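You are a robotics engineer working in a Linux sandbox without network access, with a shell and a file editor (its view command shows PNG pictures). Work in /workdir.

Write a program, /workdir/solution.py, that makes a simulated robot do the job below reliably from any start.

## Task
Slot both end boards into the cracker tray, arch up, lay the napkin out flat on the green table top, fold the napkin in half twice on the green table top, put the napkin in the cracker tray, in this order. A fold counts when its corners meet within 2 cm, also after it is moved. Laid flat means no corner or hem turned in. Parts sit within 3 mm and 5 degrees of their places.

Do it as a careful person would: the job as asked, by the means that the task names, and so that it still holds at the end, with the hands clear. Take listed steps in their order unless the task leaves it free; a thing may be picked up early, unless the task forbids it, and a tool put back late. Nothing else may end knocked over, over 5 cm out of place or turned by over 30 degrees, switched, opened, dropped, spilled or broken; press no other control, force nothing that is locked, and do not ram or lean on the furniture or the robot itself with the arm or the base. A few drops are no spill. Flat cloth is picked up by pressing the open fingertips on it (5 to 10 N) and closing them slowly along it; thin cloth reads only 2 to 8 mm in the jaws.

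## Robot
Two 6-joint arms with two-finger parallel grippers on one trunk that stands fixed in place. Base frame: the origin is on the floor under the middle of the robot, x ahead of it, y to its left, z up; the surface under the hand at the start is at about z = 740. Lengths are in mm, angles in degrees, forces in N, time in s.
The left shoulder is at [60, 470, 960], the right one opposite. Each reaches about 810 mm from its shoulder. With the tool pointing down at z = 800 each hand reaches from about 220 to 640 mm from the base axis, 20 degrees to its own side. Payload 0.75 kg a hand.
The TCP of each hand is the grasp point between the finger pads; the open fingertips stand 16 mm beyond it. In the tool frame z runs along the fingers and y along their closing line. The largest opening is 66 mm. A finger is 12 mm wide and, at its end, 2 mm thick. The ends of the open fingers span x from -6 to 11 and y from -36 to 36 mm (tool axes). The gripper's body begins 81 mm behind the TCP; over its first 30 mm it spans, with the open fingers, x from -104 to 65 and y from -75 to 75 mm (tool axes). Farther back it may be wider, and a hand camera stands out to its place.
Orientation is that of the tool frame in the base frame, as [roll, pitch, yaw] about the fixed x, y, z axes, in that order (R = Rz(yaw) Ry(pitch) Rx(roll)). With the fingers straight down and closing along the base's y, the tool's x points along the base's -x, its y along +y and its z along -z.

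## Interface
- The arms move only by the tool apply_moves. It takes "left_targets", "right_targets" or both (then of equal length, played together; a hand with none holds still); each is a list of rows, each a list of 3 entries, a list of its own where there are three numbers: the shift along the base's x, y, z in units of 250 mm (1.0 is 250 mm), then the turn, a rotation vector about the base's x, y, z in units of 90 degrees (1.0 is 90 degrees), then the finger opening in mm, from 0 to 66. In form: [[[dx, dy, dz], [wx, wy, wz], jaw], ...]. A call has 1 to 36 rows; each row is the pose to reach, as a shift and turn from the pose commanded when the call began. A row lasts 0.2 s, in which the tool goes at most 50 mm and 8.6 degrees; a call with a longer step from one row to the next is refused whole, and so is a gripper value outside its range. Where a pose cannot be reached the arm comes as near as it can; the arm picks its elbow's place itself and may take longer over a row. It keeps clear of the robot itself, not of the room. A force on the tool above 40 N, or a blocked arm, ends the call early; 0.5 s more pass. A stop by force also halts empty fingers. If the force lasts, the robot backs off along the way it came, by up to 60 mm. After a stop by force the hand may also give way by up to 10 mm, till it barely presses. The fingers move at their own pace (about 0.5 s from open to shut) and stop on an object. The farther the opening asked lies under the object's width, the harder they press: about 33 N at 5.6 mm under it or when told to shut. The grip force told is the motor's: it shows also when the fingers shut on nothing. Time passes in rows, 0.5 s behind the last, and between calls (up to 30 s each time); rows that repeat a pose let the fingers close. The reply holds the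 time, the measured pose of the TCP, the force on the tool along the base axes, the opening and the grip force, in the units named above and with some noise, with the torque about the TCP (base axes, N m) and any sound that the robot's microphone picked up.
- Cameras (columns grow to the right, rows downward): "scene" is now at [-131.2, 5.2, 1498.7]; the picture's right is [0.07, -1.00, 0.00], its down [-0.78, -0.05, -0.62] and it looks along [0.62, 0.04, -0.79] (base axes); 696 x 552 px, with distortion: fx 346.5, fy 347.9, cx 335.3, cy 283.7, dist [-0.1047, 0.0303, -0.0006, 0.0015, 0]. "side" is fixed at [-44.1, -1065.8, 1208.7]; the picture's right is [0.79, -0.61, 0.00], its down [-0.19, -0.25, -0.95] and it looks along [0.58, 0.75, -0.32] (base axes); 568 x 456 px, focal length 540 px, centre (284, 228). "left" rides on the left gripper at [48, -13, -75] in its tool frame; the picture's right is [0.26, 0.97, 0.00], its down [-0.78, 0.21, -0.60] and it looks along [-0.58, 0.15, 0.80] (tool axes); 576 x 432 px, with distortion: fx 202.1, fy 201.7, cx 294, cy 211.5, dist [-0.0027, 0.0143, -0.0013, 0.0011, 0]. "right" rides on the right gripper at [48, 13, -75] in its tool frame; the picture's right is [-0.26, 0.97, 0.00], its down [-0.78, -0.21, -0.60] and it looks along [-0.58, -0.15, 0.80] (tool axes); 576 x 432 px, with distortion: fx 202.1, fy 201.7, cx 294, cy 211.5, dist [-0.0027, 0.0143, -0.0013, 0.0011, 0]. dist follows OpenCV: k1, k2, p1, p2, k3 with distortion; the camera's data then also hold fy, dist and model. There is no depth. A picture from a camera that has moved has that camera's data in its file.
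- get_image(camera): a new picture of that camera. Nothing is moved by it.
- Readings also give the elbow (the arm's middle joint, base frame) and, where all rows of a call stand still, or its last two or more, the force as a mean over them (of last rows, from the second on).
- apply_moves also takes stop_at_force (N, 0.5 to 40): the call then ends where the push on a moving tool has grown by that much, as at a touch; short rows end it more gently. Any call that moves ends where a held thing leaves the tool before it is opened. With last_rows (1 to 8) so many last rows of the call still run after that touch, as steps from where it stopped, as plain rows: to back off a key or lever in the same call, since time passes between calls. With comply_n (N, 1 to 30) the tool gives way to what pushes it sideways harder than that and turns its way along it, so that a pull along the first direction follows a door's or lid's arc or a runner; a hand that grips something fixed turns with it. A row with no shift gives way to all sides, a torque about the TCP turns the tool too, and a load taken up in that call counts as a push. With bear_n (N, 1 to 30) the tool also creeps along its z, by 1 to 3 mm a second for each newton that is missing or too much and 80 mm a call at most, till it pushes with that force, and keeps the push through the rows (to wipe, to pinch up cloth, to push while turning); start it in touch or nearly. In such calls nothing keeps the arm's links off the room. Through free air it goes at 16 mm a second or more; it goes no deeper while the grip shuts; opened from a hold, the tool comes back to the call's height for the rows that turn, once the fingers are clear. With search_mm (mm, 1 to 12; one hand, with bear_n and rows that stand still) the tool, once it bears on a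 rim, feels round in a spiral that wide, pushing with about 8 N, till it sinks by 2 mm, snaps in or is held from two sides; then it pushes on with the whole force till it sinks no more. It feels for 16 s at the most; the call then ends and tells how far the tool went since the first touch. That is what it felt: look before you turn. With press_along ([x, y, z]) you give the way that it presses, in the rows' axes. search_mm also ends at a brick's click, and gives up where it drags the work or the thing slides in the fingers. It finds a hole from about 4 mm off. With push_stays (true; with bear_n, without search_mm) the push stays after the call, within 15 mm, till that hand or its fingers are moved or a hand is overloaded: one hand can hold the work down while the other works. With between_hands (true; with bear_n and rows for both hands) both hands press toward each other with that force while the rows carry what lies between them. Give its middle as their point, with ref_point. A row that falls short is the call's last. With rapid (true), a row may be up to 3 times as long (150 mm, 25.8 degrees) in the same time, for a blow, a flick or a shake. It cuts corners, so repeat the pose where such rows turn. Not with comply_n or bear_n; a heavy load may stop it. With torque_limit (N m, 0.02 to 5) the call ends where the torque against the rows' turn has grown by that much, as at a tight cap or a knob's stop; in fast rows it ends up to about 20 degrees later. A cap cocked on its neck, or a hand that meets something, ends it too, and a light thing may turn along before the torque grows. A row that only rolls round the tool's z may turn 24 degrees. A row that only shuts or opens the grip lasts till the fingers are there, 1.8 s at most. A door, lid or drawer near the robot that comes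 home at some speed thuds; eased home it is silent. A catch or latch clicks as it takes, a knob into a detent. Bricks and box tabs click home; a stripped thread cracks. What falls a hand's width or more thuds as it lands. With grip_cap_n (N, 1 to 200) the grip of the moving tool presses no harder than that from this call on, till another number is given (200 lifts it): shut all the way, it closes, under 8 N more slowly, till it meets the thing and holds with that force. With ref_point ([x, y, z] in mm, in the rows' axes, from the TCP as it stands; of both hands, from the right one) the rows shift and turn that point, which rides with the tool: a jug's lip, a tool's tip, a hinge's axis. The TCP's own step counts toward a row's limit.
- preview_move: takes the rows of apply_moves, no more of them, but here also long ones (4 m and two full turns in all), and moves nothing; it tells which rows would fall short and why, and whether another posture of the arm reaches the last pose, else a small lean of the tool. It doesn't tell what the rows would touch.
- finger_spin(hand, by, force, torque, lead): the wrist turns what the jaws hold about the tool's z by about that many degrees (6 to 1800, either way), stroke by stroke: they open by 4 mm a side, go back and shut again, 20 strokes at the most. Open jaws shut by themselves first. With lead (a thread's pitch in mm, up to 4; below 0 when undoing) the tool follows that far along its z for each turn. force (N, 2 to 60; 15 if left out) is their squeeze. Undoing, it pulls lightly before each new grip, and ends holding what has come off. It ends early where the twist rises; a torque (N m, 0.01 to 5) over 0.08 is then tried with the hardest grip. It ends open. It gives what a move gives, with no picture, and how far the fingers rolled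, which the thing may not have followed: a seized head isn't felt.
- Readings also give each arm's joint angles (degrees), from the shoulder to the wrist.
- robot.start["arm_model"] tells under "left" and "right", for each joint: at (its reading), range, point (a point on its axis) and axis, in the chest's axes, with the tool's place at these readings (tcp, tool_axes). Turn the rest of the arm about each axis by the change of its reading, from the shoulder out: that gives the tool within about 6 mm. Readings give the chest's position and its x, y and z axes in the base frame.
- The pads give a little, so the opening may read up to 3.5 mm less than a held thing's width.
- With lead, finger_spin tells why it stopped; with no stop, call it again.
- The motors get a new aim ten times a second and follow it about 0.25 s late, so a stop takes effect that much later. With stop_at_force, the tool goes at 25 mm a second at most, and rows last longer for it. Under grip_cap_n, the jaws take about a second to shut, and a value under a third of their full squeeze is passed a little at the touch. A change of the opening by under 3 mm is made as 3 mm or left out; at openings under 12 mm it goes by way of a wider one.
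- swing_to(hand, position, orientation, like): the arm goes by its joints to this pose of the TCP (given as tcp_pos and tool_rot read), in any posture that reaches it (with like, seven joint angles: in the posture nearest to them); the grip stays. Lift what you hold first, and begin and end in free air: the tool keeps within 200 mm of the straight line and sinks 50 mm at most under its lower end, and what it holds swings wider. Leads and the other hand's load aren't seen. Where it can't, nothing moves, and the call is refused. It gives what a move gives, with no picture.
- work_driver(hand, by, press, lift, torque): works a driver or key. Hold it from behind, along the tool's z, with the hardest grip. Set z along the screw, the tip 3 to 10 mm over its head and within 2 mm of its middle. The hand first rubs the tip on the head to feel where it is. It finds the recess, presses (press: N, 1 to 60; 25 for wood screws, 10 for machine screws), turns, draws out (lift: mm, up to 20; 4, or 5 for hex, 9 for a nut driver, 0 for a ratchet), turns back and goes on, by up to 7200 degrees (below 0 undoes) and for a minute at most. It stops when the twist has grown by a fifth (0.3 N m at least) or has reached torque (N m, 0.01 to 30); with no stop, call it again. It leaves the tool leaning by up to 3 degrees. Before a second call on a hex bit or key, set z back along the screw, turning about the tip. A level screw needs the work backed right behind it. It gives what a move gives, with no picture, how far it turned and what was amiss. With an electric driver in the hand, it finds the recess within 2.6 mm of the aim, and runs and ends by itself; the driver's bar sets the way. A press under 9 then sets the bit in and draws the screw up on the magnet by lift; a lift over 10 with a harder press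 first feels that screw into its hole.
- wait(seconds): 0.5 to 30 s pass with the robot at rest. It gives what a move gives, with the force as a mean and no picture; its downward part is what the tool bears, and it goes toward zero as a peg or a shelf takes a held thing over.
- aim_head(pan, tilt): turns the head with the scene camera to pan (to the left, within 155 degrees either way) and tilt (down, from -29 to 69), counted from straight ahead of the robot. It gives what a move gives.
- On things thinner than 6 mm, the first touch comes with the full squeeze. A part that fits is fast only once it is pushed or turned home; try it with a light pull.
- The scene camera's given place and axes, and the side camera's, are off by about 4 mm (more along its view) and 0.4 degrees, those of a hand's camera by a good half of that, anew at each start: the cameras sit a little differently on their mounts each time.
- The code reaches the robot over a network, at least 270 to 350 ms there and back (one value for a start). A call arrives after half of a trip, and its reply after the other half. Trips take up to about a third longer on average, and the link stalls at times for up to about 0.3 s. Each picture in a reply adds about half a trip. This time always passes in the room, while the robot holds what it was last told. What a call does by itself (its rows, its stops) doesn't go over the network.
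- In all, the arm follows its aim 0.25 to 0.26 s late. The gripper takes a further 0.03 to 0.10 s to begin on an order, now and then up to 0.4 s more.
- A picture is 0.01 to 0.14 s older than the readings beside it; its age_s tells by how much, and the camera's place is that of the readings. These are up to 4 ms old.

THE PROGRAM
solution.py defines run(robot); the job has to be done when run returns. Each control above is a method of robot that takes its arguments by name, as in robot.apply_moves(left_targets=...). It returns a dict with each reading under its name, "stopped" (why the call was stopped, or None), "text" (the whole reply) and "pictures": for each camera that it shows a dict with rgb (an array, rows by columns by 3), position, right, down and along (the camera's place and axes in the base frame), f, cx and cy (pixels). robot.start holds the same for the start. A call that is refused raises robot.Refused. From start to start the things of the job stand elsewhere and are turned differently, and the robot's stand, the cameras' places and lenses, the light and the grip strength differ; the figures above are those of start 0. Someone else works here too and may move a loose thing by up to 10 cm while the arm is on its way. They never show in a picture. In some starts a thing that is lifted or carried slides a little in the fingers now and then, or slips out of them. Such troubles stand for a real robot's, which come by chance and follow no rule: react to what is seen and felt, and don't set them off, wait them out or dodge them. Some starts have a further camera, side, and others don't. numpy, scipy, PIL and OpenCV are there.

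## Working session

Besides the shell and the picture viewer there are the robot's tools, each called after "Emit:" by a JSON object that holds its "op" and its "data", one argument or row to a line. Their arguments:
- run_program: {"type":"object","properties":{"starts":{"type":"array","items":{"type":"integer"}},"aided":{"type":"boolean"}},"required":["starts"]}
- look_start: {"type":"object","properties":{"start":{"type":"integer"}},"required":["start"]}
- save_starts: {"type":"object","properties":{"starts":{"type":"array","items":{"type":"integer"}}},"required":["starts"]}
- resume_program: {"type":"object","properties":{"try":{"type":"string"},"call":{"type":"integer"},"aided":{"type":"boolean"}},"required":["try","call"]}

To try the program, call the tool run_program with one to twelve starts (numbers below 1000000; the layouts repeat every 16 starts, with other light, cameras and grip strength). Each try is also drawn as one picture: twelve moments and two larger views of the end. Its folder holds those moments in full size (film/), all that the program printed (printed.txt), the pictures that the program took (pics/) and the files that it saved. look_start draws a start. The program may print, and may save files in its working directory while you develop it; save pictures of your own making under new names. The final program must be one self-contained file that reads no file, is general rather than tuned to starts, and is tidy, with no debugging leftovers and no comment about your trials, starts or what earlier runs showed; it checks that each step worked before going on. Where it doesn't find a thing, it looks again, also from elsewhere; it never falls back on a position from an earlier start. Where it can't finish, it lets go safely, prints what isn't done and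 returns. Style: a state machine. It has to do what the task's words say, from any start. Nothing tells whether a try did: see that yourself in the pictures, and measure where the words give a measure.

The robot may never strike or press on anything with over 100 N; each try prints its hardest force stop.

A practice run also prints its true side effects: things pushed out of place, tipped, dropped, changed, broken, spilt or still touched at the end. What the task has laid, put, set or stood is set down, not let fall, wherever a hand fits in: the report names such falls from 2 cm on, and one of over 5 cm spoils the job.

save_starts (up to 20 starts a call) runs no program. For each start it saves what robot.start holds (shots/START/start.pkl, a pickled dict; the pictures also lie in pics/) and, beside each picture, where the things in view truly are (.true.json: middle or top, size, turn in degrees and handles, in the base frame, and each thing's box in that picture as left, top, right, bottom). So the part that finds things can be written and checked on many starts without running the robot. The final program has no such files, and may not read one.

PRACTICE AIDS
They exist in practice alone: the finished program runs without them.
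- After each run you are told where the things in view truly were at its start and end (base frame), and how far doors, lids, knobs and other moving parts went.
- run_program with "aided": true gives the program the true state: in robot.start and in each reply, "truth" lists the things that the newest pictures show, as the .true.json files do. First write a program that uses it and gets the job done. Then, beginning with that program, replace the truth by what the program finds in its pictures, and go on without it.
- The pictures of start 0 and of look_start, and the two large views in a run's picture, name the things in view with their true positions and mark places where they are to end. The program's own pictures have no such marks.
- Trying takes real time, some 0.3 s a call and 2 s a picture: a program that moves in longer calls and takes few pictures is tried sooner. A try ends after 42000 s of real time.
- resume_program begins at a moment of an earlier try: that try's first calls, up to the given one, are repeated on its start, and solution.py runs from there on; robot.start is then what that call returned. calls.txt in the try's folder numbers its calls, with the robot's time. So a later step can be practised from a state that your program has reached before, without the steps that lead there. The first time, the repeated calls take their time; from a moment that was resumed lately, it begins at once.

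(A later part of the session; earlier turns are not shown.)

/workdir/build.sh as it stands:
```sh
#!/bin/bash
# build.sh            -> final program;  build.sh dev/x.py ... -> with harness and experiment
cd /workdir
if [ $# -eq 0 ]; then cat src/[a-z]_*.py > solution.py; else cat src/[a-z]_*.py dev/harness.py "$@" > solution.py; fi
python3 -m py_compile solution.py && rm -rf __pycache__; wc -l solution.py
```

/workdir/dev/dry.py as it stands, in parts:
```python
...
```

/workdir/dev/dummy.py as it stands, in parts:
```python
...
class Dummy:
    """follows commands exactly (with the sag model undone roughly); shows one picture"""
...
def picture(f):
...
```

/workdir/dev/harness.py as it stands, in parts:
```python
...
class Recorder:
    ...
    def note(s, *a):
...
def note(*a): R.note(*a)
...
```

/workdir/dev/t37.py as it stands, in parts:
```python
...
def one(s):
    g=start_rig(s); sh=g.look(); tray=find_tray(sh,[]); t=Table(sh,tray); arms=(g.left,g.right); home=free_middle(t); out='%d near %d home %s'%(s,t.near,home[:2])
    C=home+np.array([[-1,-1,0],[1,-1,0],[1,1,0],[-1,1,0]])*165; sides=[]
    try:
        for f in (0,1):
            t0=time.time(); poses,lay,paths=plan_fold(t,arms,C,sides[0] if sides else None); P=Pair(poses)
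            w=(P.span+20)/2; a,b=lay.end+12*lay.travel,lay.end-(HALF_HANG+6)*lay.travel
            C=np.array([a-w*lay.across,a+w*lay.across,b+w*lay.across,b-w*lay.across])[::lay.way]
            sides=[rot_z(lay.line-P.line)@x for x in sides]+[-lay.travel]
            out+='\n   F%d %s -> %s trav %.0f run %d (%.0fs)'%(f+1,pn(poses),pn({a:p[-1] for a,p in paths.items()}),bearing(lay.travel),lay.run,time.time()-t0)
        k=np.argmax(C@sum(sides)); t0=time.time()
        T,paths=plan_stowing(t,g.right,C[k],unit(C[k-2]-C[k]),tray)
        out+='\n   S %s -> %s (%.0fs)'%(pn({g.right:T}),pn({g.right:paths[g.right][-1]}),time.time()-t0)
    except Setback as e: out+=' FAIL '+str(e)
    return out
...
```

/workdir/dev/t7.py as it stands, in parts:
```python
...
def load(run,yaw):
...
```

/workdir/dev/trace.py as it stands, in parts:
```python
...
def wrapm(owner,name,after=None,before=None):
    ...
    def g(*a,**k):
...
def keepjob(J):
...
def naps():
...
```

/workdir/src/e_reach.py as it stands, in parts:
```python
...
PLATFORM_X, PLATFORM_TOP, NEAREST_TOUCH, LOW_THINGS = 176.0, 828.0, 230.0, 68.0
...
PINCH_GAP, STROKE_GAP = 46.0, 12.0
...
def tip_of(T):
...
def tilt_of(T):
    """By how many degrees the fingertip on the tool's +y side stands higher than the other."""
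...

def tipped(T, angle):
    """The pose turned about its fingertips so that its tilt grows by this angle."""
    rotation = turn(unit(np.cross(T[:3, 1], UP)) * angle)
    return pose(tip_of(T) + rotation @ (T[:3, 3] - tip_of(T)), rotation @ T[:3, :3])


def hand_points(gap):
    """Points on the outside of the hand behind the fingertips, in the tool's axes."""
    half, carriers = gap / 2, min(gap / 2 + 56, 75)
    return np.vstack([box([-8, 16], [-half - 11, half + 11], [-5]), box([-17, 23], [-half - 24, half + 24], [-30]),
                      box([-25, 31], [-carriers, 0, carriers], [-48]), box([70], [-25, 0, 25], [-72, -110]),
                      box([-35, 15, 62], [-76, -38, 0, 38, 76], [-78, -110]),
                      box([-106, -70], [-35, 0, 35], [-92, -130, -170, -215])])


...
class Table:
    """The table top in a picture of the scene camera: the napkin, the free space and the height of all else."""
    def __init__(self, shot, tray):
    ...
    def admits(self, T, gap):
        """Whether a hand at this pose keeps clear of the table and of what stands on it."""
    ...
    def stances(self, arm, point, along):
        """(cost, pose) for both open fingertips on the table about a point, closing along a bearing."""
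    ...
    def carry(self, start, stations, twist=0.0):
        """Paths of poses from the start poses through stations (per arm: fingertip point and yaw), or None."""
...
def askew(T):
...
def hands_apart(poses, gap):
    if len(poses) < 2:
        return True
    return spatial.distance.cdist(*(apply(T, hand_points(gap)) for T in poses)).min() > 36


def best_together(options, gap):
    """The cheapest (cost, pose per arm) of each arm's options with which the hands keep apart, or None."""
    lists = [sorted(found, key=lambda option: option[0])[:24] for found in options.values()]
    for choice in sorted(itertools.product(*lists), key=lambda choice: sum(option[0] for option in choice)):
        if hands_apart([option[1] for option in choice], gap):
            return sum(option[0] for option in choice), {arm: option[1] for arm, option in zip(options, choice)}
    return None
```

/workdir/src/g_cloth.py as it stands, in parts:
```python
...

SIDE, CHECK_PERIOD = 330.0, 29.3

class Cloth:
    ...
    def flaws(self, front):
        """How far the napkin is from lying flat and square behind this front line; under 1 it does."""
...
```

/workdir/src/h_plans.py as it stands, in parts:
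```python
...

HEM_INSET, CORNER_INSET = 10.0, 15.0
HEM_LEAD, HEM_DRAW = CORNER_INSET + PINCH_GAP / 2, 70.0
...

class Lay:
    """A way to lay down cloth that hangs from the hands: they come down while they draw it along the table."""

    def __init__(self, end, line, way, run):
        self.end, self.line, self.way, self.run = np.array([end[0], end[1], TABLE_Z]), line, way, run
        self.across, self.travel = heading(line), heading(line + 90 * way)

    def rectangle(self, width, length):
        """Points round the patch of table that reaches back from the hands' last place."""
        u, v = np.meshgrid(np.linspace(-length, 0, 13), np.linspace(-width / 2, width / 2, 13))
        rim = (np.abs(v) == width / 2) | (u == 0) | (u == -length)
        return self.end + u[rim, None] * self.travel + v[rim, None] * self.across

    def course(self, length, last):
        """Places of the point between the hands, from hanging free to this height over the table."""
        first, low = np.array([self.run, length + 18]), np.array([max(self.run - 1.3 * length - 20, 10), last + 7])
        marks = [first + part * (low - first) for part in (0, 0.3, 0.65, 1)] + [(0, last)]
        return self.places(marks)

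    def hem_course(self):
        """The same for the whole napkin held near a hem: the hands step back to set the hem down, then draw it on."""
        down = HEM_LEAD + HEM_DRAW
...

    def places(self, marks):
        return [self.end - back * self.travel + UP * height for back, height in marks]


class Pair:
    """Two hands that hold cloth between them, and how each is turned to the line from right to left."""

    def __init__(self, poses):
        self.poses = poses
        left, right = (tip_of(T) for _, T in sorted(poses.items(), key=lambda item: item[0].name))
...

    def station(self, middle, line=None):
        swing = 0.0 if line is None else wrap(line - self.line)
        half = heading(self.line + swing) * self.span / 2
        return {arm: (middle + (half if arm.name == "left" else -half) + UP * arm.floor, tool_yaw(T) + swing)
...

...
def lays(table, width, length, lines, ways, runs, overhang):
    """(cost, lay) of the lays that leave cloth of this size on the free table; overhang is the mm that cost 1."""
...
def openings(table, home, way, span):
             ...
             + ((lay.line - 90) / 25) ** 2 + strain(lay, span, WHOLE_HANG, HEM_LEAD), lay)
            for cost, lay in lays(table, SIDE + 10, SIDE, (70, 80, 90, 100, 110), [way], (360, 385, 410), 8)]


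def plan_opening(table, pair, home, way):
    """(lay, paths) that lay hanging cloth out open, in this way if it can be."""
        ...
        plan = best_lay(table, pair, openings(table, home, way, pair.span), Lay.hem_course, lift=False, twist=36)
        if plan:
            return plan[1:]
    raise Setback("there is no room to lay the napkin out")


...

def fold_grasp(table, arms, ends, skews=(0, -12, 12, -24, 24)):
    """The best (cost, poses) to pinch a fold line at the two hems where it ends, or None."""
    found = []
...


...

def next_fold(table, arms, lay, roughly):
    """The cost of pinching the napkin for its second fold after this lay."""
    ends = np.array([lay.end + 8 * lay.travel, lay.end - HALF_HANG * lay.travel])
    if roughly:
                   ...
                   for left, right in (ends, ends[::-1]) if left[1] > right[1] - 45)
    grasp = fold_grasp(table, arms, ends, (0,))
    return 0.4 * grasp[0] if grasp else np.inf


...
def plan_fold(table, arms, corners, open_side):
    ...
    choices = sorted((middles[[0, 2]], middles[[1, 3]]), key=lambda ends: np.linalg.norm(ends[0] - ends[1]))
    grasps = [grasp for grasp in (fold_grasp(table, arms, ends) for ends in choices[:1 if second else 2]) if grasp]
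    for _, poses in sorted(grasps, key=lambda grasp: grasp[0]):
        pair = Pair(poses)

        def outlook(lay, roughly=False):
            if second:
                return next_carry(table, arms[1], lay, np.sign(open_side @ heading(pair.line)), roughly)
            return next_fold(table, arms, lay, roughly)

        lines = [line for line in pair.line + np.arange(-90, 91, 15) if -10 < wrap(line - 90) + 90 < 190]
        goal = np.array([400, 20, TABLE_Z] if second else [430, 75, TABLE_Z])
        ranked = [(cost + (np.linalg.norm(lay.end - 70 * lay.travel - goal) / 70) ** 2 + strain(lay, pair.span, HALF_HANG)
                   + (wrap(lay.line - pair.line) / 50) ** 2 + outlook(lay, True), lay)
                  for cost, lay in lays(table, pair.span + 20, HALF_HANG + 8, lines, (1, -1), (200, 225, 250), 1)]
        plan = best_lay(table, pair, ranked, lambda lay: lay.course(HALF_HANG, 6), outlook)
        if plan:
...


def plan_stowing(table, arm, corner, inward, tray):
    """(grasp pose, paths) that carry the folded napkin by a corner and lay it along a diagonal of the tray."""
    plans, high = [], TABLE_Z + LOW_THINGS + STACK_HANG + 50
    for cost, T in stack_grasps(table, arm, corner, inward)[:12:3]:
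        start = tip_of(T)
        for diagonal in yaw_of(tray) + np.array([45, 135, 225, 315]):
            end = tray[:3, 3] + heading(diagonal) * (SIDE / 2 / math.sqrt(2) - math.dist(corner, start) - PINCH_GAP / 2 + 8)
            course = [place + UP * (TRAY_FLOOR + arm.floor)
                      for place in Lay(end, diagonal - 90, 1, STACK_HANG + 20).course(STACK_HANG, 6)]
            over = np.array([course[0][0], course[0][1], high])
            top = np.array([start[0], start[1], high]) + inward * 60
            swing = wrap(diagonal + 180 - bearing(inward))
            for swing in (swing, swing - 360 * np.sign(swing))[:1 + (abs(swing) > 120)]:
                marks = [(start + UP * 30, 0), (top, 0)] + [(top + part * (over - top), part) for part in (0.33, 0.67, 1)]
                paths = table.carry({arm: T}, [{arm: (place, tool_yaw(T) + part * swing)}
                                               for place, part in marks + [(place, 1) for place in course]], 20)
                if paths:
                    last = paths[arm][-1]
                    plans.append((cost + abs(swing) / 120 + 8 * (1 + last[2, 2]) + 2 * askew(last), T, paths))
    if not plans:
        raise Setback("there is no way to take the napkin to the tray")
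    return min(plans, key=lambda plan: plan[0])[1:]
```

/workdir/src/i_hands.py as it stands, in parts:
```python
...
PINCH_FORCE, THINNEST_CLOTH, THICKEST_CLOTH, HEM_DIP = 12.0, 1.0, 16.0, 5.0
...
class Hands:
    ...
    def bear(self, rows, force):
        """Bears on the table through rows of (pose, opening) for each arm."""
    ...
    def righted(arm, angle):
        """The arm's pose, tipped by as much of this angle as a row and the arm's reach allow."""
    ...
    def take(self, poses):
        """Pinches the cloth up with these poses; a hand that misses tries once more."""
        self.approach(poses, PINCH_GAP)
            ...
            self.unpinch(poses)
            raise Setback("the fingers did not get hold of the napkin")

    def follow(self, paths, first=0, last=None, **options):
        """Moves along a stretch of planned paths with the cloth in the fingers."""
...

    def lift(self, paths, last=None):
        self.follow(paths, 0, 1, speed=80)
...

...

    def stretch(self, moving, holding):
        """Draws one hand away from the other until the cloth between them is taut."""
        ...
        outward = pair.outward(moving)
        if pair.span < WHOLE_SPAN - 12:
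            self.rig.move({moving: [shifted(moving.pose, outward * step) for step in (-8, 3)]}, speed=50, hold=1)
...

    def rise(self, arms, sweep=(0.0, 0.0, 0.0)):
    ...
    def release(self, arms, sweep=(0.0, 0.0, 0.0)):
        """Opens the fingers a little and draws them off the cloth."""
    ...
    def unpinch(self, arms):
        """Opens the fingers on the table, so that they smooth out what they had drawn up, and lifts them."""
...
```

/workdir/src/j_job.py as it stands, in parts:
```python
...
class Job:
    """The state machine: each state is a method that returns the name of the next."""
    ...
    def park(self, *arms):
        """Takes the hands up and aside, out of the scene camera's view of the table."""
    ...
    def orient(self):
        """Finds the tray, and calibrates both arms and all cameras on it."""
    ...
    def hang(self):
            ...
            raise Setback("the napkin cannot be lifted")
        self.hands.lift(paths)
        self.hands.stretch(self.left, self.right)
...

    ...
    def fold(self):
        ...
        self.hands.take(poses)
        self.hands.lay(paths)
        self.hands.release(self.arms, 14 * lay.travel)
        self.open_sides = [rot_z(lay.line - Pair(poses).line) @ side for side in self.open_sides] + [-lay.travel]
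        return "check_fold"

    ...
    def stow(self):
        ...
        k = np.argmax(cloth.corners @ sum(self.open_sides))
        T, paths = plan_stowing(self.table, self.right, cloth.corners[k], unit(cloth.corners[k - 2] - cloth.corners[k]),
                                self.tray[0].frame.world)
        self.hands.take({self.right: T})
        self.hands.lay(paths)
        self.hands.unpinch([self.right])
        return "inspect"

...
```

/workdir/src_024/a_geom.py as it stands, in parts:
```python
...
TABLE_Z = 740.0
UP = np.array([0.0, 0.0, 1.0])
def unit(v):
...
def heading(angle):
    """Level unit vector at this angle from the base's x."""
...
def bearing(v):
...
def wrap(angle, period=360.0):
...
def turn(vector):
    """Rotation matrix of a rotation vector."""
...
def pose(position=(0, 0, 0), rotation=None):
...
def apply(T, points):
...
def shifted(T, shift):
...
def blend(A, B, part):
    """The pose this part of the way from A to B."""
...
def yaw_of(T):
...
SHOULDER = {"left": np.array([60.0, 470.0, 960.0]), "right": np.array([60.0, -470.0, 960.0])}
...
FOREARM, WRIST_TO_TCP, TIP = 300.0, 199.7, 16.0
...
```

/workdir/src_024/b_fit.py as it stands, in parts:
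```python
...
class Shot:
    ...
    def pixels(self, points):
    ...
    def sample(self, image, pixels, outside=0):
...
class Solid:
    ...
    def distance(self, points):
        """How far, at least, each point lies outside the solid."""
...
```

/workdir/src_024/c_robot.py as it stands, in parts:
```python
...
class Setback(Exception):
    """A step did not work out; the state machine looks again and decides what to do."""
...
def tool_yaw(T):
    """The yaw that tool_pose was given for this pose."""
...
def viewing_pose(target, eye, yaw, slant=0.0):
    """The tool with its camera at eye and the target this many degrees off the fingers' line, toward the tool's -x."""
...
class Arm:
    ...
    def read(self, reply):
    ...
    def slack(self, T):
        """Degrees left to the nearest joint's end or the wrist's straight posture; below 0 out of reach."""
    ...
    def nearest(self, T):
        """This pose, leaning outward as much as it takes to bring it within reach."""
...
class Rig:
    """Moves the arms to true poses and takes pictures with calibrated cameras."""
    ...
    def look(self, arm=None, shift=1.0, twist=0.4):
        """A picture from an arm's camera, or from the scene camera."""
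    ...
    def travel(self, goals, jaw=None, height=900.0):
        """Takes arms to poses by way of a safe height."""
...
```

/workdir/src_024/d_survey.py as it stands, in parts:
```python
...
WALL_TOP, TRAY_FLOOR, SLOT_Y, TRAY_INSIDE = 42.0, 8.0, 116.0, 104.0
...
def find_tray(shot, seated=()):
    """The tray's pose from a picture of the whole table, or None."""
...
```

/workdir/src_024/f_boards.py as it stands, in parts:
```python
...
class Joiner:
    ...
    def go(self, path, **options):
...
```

View /workdir/v/a.png

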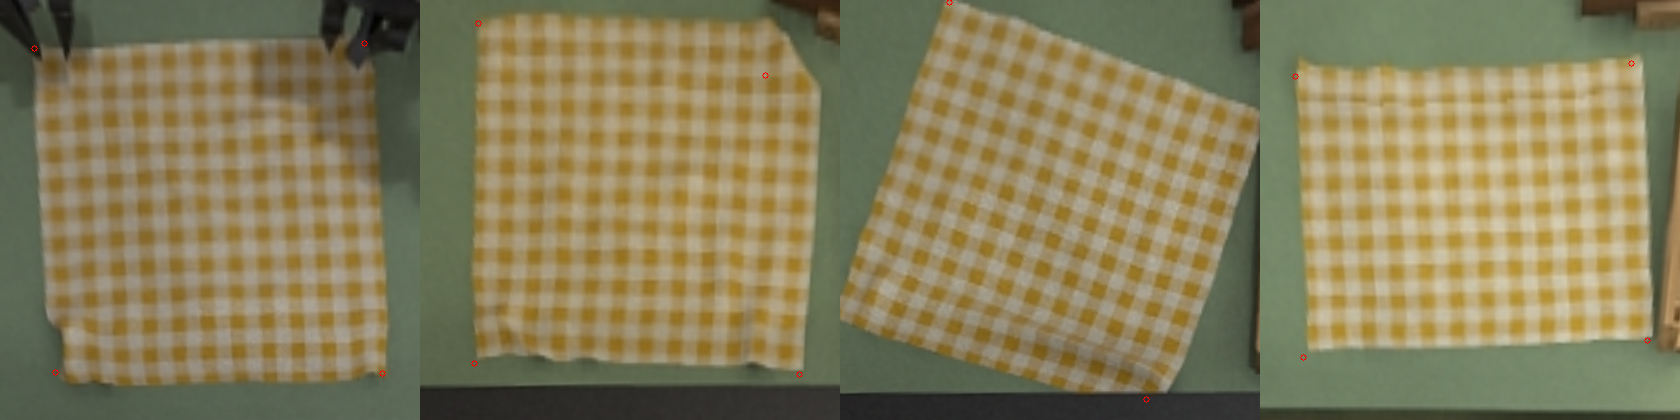

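```bash
cd /workdir
cat > /tmp/p.py <<'E'
def sub(f,a,b,n=1):
    f='/workdir/src/'+f
    s=open(f).read(); assert s.count(a)>=1,(f,a); assert n!=1 or s.count(a)==1,(f,a,s.count(a)); open(f,'w').write(s.replace(a,b))
def between(f,a,b,new):
    f='/workdir/src/'+f
    s=open(f).read(); i=s.index(a); j=s.index(b,i) if b else len(s); open(f,'w').write(s[:i]+new+s[j:])
E
python3 - <<'E'
exec(open('/tmp/p.py').read())
sub('g_cloth.py','SIDE, CHECK_PERIOD = 330.0, 29.3','SIDE, CHECK_PERIOD = 340.0, 29.4')
between('h_plans.py','HEM_INSET, CORNER_INSET','class Lay:','''CORNER_INSET, HEM_INSET, HEMS_INSET, CREASE_INSET, STACK_INSET = 15.0, 13.0, 16.0, 22.0, 21.0
WHOLE_HANG, HALF_HANG, STACK_HANG, WHOLE_SPAN = 290.0, 155.0, 180.0, 298.0
DRAW_GAP, HEM_DRAW, HEM_LEAD = 36.0, 40.0, 35.0


''')
between('h_plans.py','    def course(self','    def places(self','''    def descent(self, length, low):
        """Marks (way still to go, height) for the point between the hands, from hanging free to this low one."""
        first, second = np.array([[self.run, length + 12], [self.run - 45, length - 18]])
        return [first, second, (second + low) / 2, low]

    def fold_course(self):
        return self.places(self.descent(HALF_HANG, (max(self.run - 1.3 * HALF_HANG - 30, 12), 15)) + [(0, 6)])

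    def hem_course(self, length=WHOLE_HANG, lead=HEM_LEAD, draw=HEM_DRAW):
        """For cloth held near its leading end: the hands set it down short of its place and then draw it on."""
        return self.places(self.descent(length, (lead + draw - 4, 20)) + [(lead + draw, 3), (lead, 3)])

''')
sub('h_plans.py','''    def __init__(self, poses):
        self.poses = poses''','''    def __init__(self, poses, ease=2.0):
        self.poses, self.ease = poses, ease''')
sub('h_plans.py','heading(self.line + swing) * self.span / 2','heading(self.line + swing) * (self.span - self.ease) / 2')
sub('h_plans.py','(360, 385, 410), 8)]','(360, 385, 410), 8)]')
sub('h_plans.py','''        if plan:
            return plan[1:]
    raise Setback("there is no room to lay the napkin out")''','''        if plan:
            return plan[1], hem_first(table, plan[2], plan[1].travel)
    raise Setback("there is no room to lay the napkin out")''')
sub('h_plans.py','''def plan_opening(''','''def hem_first(table, paths, travel):
    """The paths of a hem course with the fingers pointing ahead while they come down, so that the hem lands ahead."""
    def pointing(arm, T):
        ahead = math.degrees(math.asin(T[:3, 2] @ travel))
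        turned = (about_tips(T, np.cross(travel, UP) * max(lean - ahead, 0)) for lean in (26, 18, 10))
        return next((P for P in turned if arm.slack(P) > 3 and table.admits(P, 2)), T)

    return {arm: path[:-3] + [pointing(arm, T) for T in path[-3:-1]] + path[-2:] for arm, path in paths.items()}


def plan_opening(''')
between('e_reach.py','def tipped(','def hand_points','''def about_tips(T, swing):
    """The pose turned about its fingertips by a rotation vector."""
    return pose(tip_of(T) + turn(swing) @ (T[:3, 3] - tip_of(T)), turn(swing) @ T[:3, :3])


def tipped(T, angle):
    """The pose with its tilt grown by this angle."""
    return about_tips(T, unit(np.cross(T[:3, 1], UP)) * angle)


''')
between('e_reach.py','    return spatial.distance.cdist(*(apply(T, hand_points','\n\n\ndef best_together','''    return (math.dist(*(apply(T, [0, 0, -WRIST_TO_TCP]) for T in poses)) > 185
            and spatial.distance.cdist(*(apply(T, hand_points(gap)) for T in poses)).min() > 34)''')
between('h_plans.py','def fold_grasp(','def next_fold(','''def fold_grasp(table, arms, ends, insets, skews=(0, -12, 12, -24, 24)):
    """The best (cost, poses) to pinch a fold line this far inside its two ends, or None."""
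    found = []
    for order in ([0, 1], [1, 0]):
        inward = unit(ends[order[1]] - ends[order[0]])
        if inward[1] < 0.3:
            found.append(best_together({arm: [(cost + (skew / 15) ** 2, T) for skew in skews for cost, T in table.stances(
                arm, ends[k] + sign * inward * (insets[k] + PINCH_GAP / 2 * math.sin(math.radians(abs(skew)))),
                bearing(inward) + 90 + skew)] for arm, k, sign in zip(arms, order, (1, -1))}, PINCH_GAP))
    return min((f for f in found if f), key=lambda f: f[0], default=None)


def stack_grasps(table, arm, corner, inward):
    """(cost, pose) to pinch the folded napkin at the corner where its four corners lie."""
    found, tip = [], corner + inward * math.sqrt(2) * STACK_INSET
    for skew in (0, -22, 22, -45, 45):
        point = tip + heading(bearing(inward) + skew) * PINCH_GAP / 2
        found += [(cost + abs(skew) / 25, T) for cost, T in table.stances(arm, point, bearing(inward) + skew)]
    return sorted(found, key=lambda option: option[0])


''')
sub('h_plans.py','''    ends = np.array([lay.end + 8 * lay.travel, lay.end - HALF_HANG * lay.travel])''','''    ends = np.array([lay.end + 12 * lay.travel, lay.end - HALF_HANG * lay.travel])''')
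sub('h_plans.py','fold_grasp(table, arms, ends, (0,))','fold_grasp(table, arms, ends, (CREASE_INSET, HEMS_INSET), (0,))')
sub('h_plans.py','''    grasps = [grasp for grasp in (fold_grasp(table, arms, ends) for ends in choices[:1 if second else 2]) if grasp]
    for _, poses in sorted(grasps, key=lambda grasp: grasp[0]):
        pair = Pair(poses)
''','''    if second:
        grasps = [fold_grasp(table, arms, sorted(choices[0], key=lambda end: end @ open_side), (CREASE_INSET, HEMS_INSET))]
    else:
        grasps = [fold_grasp(table, arms, ends, (HEM_INSET, HEM_INSET)) for ends in choices]
    for _, poses in sorted(filter(None, grasps), key=lambda grasp: grasp[0]):
        pair = Pair(poses, ease=10.0)
''')
sub('h_plans.py','lambda lay: lay.course(HALF_HANG, 6), outlook)','Lay.fold_course, outlook)')
sub('h_plans.py','lays(table, pair.span + 20, HALF_HANG + 8, lines, (1, -1), (200, 225, 250), 1)','lays(table, pair.span + 30, HALF_HANG + 8, lines, (1, -1), (200, 225, 250), 1)')
between('h_plans.py','def plan_stowing(',None,'''def plan_stowing(table, arm, corner, inward, tray):
    """(grasp pose, lay, paths) that carry the folded napkin by a corner and lay it along a diagonal of the tray."""
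    plans, high = [], TABLE_Z + LOW_THINGS + STACK_HANG + 50
    for cost, T in stack_grasps(table, arm, corner, inward)[:12:3]:
        start = tip_of(T)
        for diagonal in yaw_of(tray) + np.array([45, 135, 225, 315]):
            lay = Lay(tray[:3, 3] + heading(diagonal) * (SIDE / 2 / math.sqrt(2) + 5), diagonal - 90, 1, SIDE / math.sqrt(2) + 24)
            course = [place + UP * TRAY_FLOOR for place in lay.hem_course(STACK_HANG, math.sqrt(2) * STACK_INSET + DRAW_GAP / 2, 22)]
            over = np.array([course[0][0], course[0][1], high])
            top = np.array([start[0], start[1], high]) + inward * 60
            swing = wrap(diagonal + 180 - bearing(inward))
            for swing in (swing, swing - 360 * np.sign(swing))[:1 + (abs(swing) > 120)]:
                marks = [(start + UP * 30, 0), (top, 0)] + [(top + part * (over - top), part) for part in (0.33, 0.67, 1)]
                paths = table.carry({arm: T}, [{arm: (place + UP * arm.floor, tool_yaw(T) + part * swing)}
                                               for place, part in marks + [(place, 1) for place in course]], 20)
                if paths:
                    last = paths[arm][-1]
                    plans.append((cost + abs(swing) / 120 + 8 * (1 + last[2, 2]) + 2 * askew(last), T, lay, paths))
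    if not plans:
        raise Setback("there is no way to take the napkin to the tray")
    _, T, lay, paths = min(plans, key=lambda plan: plan[0])
    return T, lay, hem_first(table, paths, lay.travel)
''')
# hands
sub('i_hands.py','''            raise Setback("the fingers did not get hold of the napkin")
''','''            raise Setback("the fingers did not get hold of the napkin")
        self.follow({arm: [shifted(arm.pose, UP * 30 + (arm.tip - tip_of(T)) * [1, 1, 0])] for arm, T in poses.items()}, speed=80)
''')
sub('i_hands.py','"""Pinches the cloth up with these poses; a hand that misses tries once more."""','"""Pinches the cloth with these poses and lifts it a little; a hand that misses tries once more."""')
between('i_hands.py','    def lift(self','    def stretch(self','''    def lay_fold(self, paths, travel):
        """Lifts cloth by its fold line, lets it come to rest, lays it down and lets go."""
        self.follow(paths, 0, -4, speed=130, hold=3)
        self.follow(paths, -4, None, speed=110)
        self.release(paths, 14 * travel)

    def lay_out(self, paths, travel):
        """Lays down cloth that hangs from near its leading end, and draws that straight with the leading fingertips."""
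        self.follow(paths, 0, -6, speed=130, hold=3)
        self.follow(paths, -6, -3, speed=110)
        self.follow(paths, -3, -1, speed=60)
        self.bear({arm: [(arm.pose, 0.0)] * 2 for arm in paths}, 4)
        rows = {}
        for arm, (*_, down, end) in paths.items():
            first = self.righted(arm, -HEM_DIP * np.sign(down[:3, 1] @ travel) - tilt_of(arm.pose))
            end = shifted(end, UP * (tip_of(first) - tip_of(end))[2])
            last = next((T for T in [tipped(end, tilt_of(first) - tilt_of(end))] if arm.slack(T) > 0), end)
            rows[arm] = [(first, 0.0)] + [(blend(first, last, part), DRAW_GAP) for part in (0, 0.25, 0.5, 0.75, 1, 1)]
        self.bear(rows, 4)
        self.rise(paths)

''')
sub('i_hands.py','WHOLE_SPAN - 12','WHOLE_SPAN - 20')
sub('j_job.py','self.hands.lift(paths)','self.hands.follow(paths, speed=130, hold=2)')
sub('j_job.py','''        self.hands.lay(paths)
        self.hands.release(self.arms, 14 * lay.travel)
''','''        self.hands.lay_fold(paths, lay.travel)
''')
sub('j_job.py','''        T, paths = plan_stowing(self.table, self.right, cloth.corners[k], unit(cloth.corners[k - 2] - cloth.corners[k]),
                                self.tray[0].frame.world)
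        self.hands.take({self.right: T})
        self.hands.lay(paths)
        self.hands.unpinch([self.right])
''','''        T, lay, paths = plan_stowing(self.table, self.right, cloth.corners[k],
                                     unit(cloth.corners[k - 2] - cloth.corners[k]), self.tray[0].frame.world)
        self.hands.take({self.right: T})
        self.hands.lay_out(paths, lay.travel)
''')
E
sed -i 's/\[1,1,0\],\[-1,1,0\]\])\*165/[1,1,0],[-1,1,0]])*170/; s/T,paths=plan_stowing/T,lay,paths=plan_stowing/; s/w=(P.span+20)\/2/w=(P.span+(26,38)[f])\/2/' dev/t37.py; cd dev; time python3 t37.py
```

```text
0 near 246 home [430.  50.]
   F1 l[430 207] y90 l0 r[ 430 -107] y-90 l0 -> l[301 197] y105 l0 r[379 -97] y-75 l0 trav -165 run 250 (4s)
   F2 l[485  89] y-165 l5 r[354  54] y15 l25 -> l[441 114] y-165 l16 r[319  82] y15 l12 trav 105 run 250 (2s)
   S r[462  -5] y-120 l20 -> r[ 458 -414] y-143 l0 (3s)
1 near 302 home [480. 158.] FAIL there is no way to fold the napkin where it lies
2 near 256 home [440.  50.]
   F1 l[440 207] y90 l0 r[ 440 -107] y-90 l0 -> l[301 197] y105 l0 r[379 -97] y-75 l0 trav -165 run 250 (4s)
   F2 l[485  89] y-165 l5 r[354  54] y15 l25 -> l[441 114] y-165 l16 r[319  82] y15 l12 trav 105 run 250 (2s)
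   S r[462  -5] y-120 l20 -> r[ 473 -395] y-138 l0 (4s)
3 near 256 home [440.  74.]
   F1 l[440 231] y90 l0 r[440 -83] y-90 l0 -> l[321 209] y105 l0 r[399 -85] y-75 l6 trav -165 run 250 (2s)
   F2 l[505 101] y-165 l10 r[374  66] y15 l30 -> l[443 134] y180 l12 r[317 134] y-0 l32A trav 90 run 250 (3s)
   S r[433  14] y-135 l15 -> r[ 489 -209] y-50 l0 (3s)
4 near 226 home [410. 122.]
   F1 l[410 279] y90 l0 r[410 -30] y-90 l5 -> l[301 218] y105 l0 r[379 -70] y-75 l0 trav -165 run 250 (2s)
   F2 l[480 112] y-165 l0 r[354  78] y15 l25 -> l[408 150] y-165 l24 r[292 118] y15 l32A trav 105 run 250 (4s)
   S r[430  31] y-121 l20 -> r[ 401 -204] y-42 l0 (4s)
5 near 248 home [430.  50.]
   F1 l[430 207] y90 l0 r[ 430 -107] y-90 l0 -> l[301 197] y105 l0 r[379 -97] y-75 l0 trav -165 run 250 (3s)
   F2 l[485  89] y-165 l5 r[354  54] y15 l25 -> l[441 114] y-165 l16 r[319  82] y15 l12 trav 105 run 250 (2s)
   S r[462  -5] y-120 l20 -> r[ 474 -279] y-52 l0 (3s)
6 near 224 home [400.  74.]
   F1 l[400 231] y90 l0 r[400 -83] y-90 l0 -> l[470 214] y90 l0 r[470 -90] y-90 l0 trav 0 run 250 (3s)
   F2 l[460  62] y180 l0 r[330  62] y-0 l20 -> l[440  86] y180 l12 r[320  86] y-0 l18 trav 90 run 250 (2s)
   S r[329 -34] y136 l10 -> r[ 304 -392] y141 l0 (6s)
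7 near 296 home [470.  62.]
   F1 l[470 219] y90 l0 r[470 -90] y-90 l5 -> l[321 206] y105 l0 r[399 -82] y-75 l0 trav -165 run 250 (4s)
   F2 l[505 101] y-165 l10 r[374  66] y15 l30 -> l[463  98] y180 l0 r[337  98] y-0 l24A trav 90 run 250 (2s)
   S r[453 -22] y-135 l15 -> r[ 409 -408] y137 l0 (3s)
8 near 234 home [420.  86.]
   F1 l[420 243] y90 l0 r[420 -71] y-90 l0 -> l[321 209] y105 l0 r[399 -85] y-75 l6 trav -165 run 250 (2s)
   F2 l[505 101] y-165 l10 r[374  66] y15 l30 -> l[443 134] y180 l12 r[317 134] y-0 l32A trav 90 run 250 (3s)
   S r[433  14] y-135 l15 -> r[ 325 -308] y138 l0 (5s)
9 near 218 home [400.  86.]
   F1 l[400 243] y90 l0 r[400 -71] y-90 l0 -> l[301 197] y105 l0 r[379 -97] y-75 l0 trav -165 run 250 (4s)
   F2 l[485  89] y-165 l5 r[354  54] y15 l25 -> l[441 114] y-165 l16 r[319  82] y15 l12 trav 105 run 250 (2s)
   S r[462  -5] y-120 l20 -> r[ 308 -355] y136 l0 (5s)
10 near 224 home [400. 158.]
   F1 l[400 315] y90 l0 r[400   6] y-90 l10 -> l[470 211] y90 l0 r[470 -87] y-90 l6 trav 0 run 250 (3s)
   F2 l[460  62] y180 l0 r[330  62] y-0 l20 -> l[440  86] y180 l12 r[320  86] y-0 l18 trav 90 run 250 (2s)
   S r[329 -34] y136 l10 -> r[ 301 -379] y131 l0 (4s)
11 near 244 home [430.  50.]
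   F1 l[430 207] y90 l0 r[ 430 -107] y-90 l0 -> l[311 209] y105 l0 r[389 -85] y-75 l0 trav -165 run 250 (3s)
   F2 l[495 101] y-165 l5 r[364  66] y15 l25 -> l[463 110] y180 l6 r[337 110] y-0 l24A trav 90 run 250 (3s)
   S r[453 -10] y-135 l15 -> r[ 455 -225] y-48 l0 (4s)
12 near 246 home [430.  50.]
   F1 l[430 207] y90 l0 r[ 430 -107] y-90 l0 -> l[301 209] y105 l0 r[379 -85] y-75 l0 trav -165 run 250 (3s)
   F2 l[485 101] y-165 l5 r[354  66] y15 l25 -> l[414 129] y-150 l18 r[306  67] y30 l8 trav 120 run 250 (3s)
   S r[471  27] y-127 l25 -> r[ 458 -364] y-166 l0 (3s)
13 near 224 home [400.  98.]
   F1 l[400 255] y90 l0 r[400 -59] y-90 l0 -> l[301 221] y105 l0 r[379 -73] y-75 l6 trav -165 run 250 (2s)
   F2 l[480 112] y-165 l0 r[354  78] y15 l25 -> l[450 122] y180 l6 r[330 122] y-0 l24A trav 90 run 225 (4s)
   S r[441   2] y-136 l15 -> r[ 418 -187] y-49 l0 (5s)
14 near 240 home [430.  62.]
   F1 l[430 219] y90 l0 r[430 -95] y-90 l0 -> l[311 197] y105 l0 r[389 -97] y-75 l0 trav -165 run 250 (4s)
   F2 l[495  89] y-165 l5 r[364  54] y15 l25 -> l[441 114] y-165 l16 r[319  82] y15 l12 trav 105 run 250 (3s)
   S r[462  -5] y-120 l20 -> r[ 357 -362] y141 l0 (4s)
15 near 222 home [400. 170.]
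   F1 l[400 327] y90 l0 r[400  18] y-90 l15 -> l[569  26] y-0 l32A r[271  26] y180 l16A trav -90 run 250 (2s)
   F2 l[420 166] y-90 l5 r[420  41] y90 l20 -> l[450 131] y-90 l18 r[450  17] y90 l18 trav 0 run 250 (3s)
   S r[330 123] y-133 l30 -> r[ 308 -109] y-138 l0 (3s)
real	1m22.389s
user	2m34.929s
sys	0m0.574s
```

```bash
cd /workdir; cat > dev/e17.py <<'E'
wrapm(Hands,'lay_out',lambda r,H,paths,*a:note('laid out',naps()))
wrapm(Hands,'bear',lambda r,H,rows,f:note('  bear',f,*['%s tip %s tilt %.1f gap %.1f'%(a.name[0],a.tip.round(),tilt_of(a.pose),a.gap) for a in rows]))
def closeups(r,J):
    c=J.cloth; s=sum(J.open_sides); order=np.argsort(-(c.corners@s))
    P=sorted(c.corners[order[:2]],key=lambda p:-p[1]) if len(J.open_sides)==1 else [None,c.corners[order[0]]]
    goals={}
    for arm,p in zip(J.arms,P):
        if p is None: continue
        out=bearing(p-SHOULDER[arm.name]); p=p+0.3*(c.middle-p)
        goals[arm]=arm.nearest(viewing_pose(p,p+UP*190-heading(out)*40,out+180,10))
    J.rig.travel(goals,jaw=66)
    for arm in goals: J.rig.look(arm)
    J.park(*J.arms)
wrapm(Job,'check_fold',closeups)
def experiment(R):
    J=Job(R); J.orient(); state='spread'; hangs=0; seq=''
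    for k in range(60):
        if state in('hang','smooth'):
            f=J.cloth.flaws(J.table.near)
            if f<1.3 or hangs>=3 and f<2.2: state='fold'; seq+='*'
            elif state=='smooth' and (f>4.5 or len(J.pulled)>1): state='hang'
        if state=='hang':
            hangs+=1
            if hangs>5: break
        if state=='done' or sum(J.setbacks.values())>2 or state=='spread' and 'f' in seq: break
        seq+={'spread':'','check_fold':'','set_down':'!','smooth':'m','stow':'T'}.get(state,state[0])
        try: state=getattr(J,state)()
        except Setback as e:
            J.setbacks[state]=J.setbacks.get(state,0)+1; state='set_down'
    keepjob(J); print(seq,naps()[-60:])
E
./build.sh dev/trace.py dev/e17.py; cd dev; time python3 dry.py 008_start9/pics/068 025_start2/pics/092 2>&1 | cut -c1-400; grep -v bear /tmp/dry/dev.txt| cut -c1-200  | tail -12
```

```text
2185 solution.py
hhhhh unseen
calls 83 sim 189 real 11
99 lines; []
hhhhh unseen
calls 83 sim 188 real 12
99 lines; []
[72 t162 r11] pinch l tip [546. 245. 753.] F [0. 0. 0.] gap 2.0 fl 12.5 r tip [517. -83. 754.] F [0. 0. 0.] gap 2.0 fl 12.1 unseen
[73 t163 r11] follow l tip [546. 245. 783.] F [0. 0. 0.] gap 2.0 fl 12.5 r tip [517. -82. 785.] F [0. 0. 0.] gap 2.0 fl 12.1 unseen
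[74 t167 r11] follow l tip [ 420.  214. 1122.] F [0. 0. 0.] gap 2.0 fl 12.5 r tip [ 420. -113. 1122.] F [0. 0. 0.] gap 2.0 fl 12.1 unseen
[74 t167 r11] stretched l tip [ 420.  214. 1122.] F [0. 0. 0.] gap 2.0 fl 12.5 r tip [ 420. -113. 1122.] F [0. 0. 0.] gap 2.0 fl 12.1 span 327
[75 t167 r11] lay end [280.  50.] line 90 travel [-1.  0.] run 410  l [315. 213.] yaw 89 lean 0 r [ 315. -113.] yaw -91 lean 0
[76 t171 r11] follow l tip [ 690.  213. 1055.] F [0. 0. 0.] gap 2.0 fl 12.5 r tip [ 690. -113. 1054.] F [0. 0. 0.] gap 2.0 fl 12.1 unseen
[77 t176 r11] follow l tip [351. 213. 772.] F [0. 0. 0.] gap 2.0 fl 12.5 r tip [ 351. -113.  772.] F [0. 0. 0.] gap 2.0 fl 12.1 unseen
[78 t178 r11] follow l tip [355. 212. 756.] F [0. 0. 0.] gap 2.0 fl 12.5 r tip [ 355. -112.  755.] F [0. 0. 0.] gap 2.0 fl 12.1 unseen
[81 t183 r11] laid out unseen
[81 t183 r11] ===== spread
[83 t188 r12] VIEW unseen
[83 t188 r12]    cloth [[479, -138], [958, -251], [958, 439], [502, 279]] len [493. 690. 484. 419.] blunt [18.  1. 10. 21.] rag [11. 22.  9. 90.] area 2.20 skew 51 flaws 11.3
real	0m24.189s
user	0m26.319s
sys	0m0.506s
```

```bash
cd /workdir/dev; ls ../runs/025_start2/pics | grep "scene.png" | tr '\n' ' '; python3 - <<'E'
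from dummy import *
st=pickle.load(open('/workdir/shots/9/start.pkl','rb'))
D=Dummy(st,picture('/workdir/runs/025_start2/pics/092_scene.png')); g=Rig(D); sh=g.look(); t=Table(sh,find_tray(sh,[]))
im=sh.sample(sh.rgb,t.chart.pixels(sh,741))[:,:,::-1].astype(np.uint8).copy()
cv2.drawContours(im,cv2.findContours(t.cloth.astype(np.uint8),cv2.RETR_LIST,cv2.CHAIN_APPROX_NONE)[0],-1,(0,0,255),1)
cv2.imwrite('/workdir/v/a.png',im[::-1,::-1])
E
```

```text
000_scene.png 004_scene.png 022_scene.png 023_scene.png 034_scene.png 048_scene.png 059_scene.png 072_scene.png 082_scene.png 092_scene.png 102_scene.png 111_scene.png 120_scene.png 134_scene.png 150_scene.png 
```

View /workdir/v/a.png

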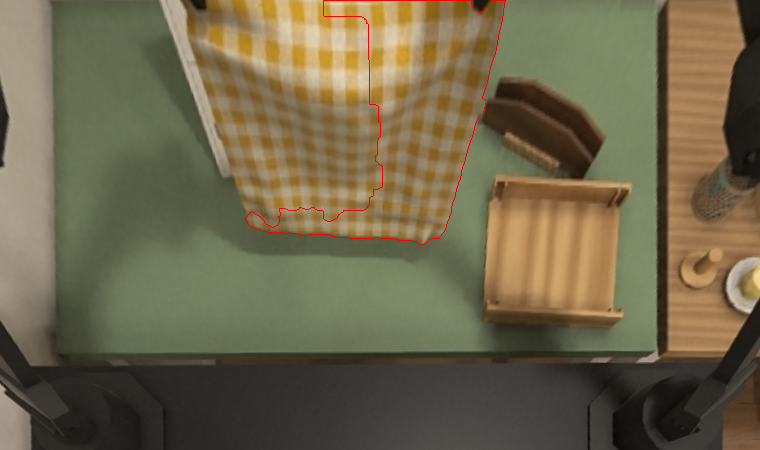

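```bash
cd /workdir/dev; time python3 dry.py 025_start2/pics/120 2>&1 | cut -c1-500; grep -c "HOOK" /tmp/dry/dev.txt
```

```text
mmhmmhmmh*ffTi unseen
calls 145 sim 342 real 23
143 lines; []
0
real	0m23.993s
user	0m26.300s
sys	0m0.460s
```

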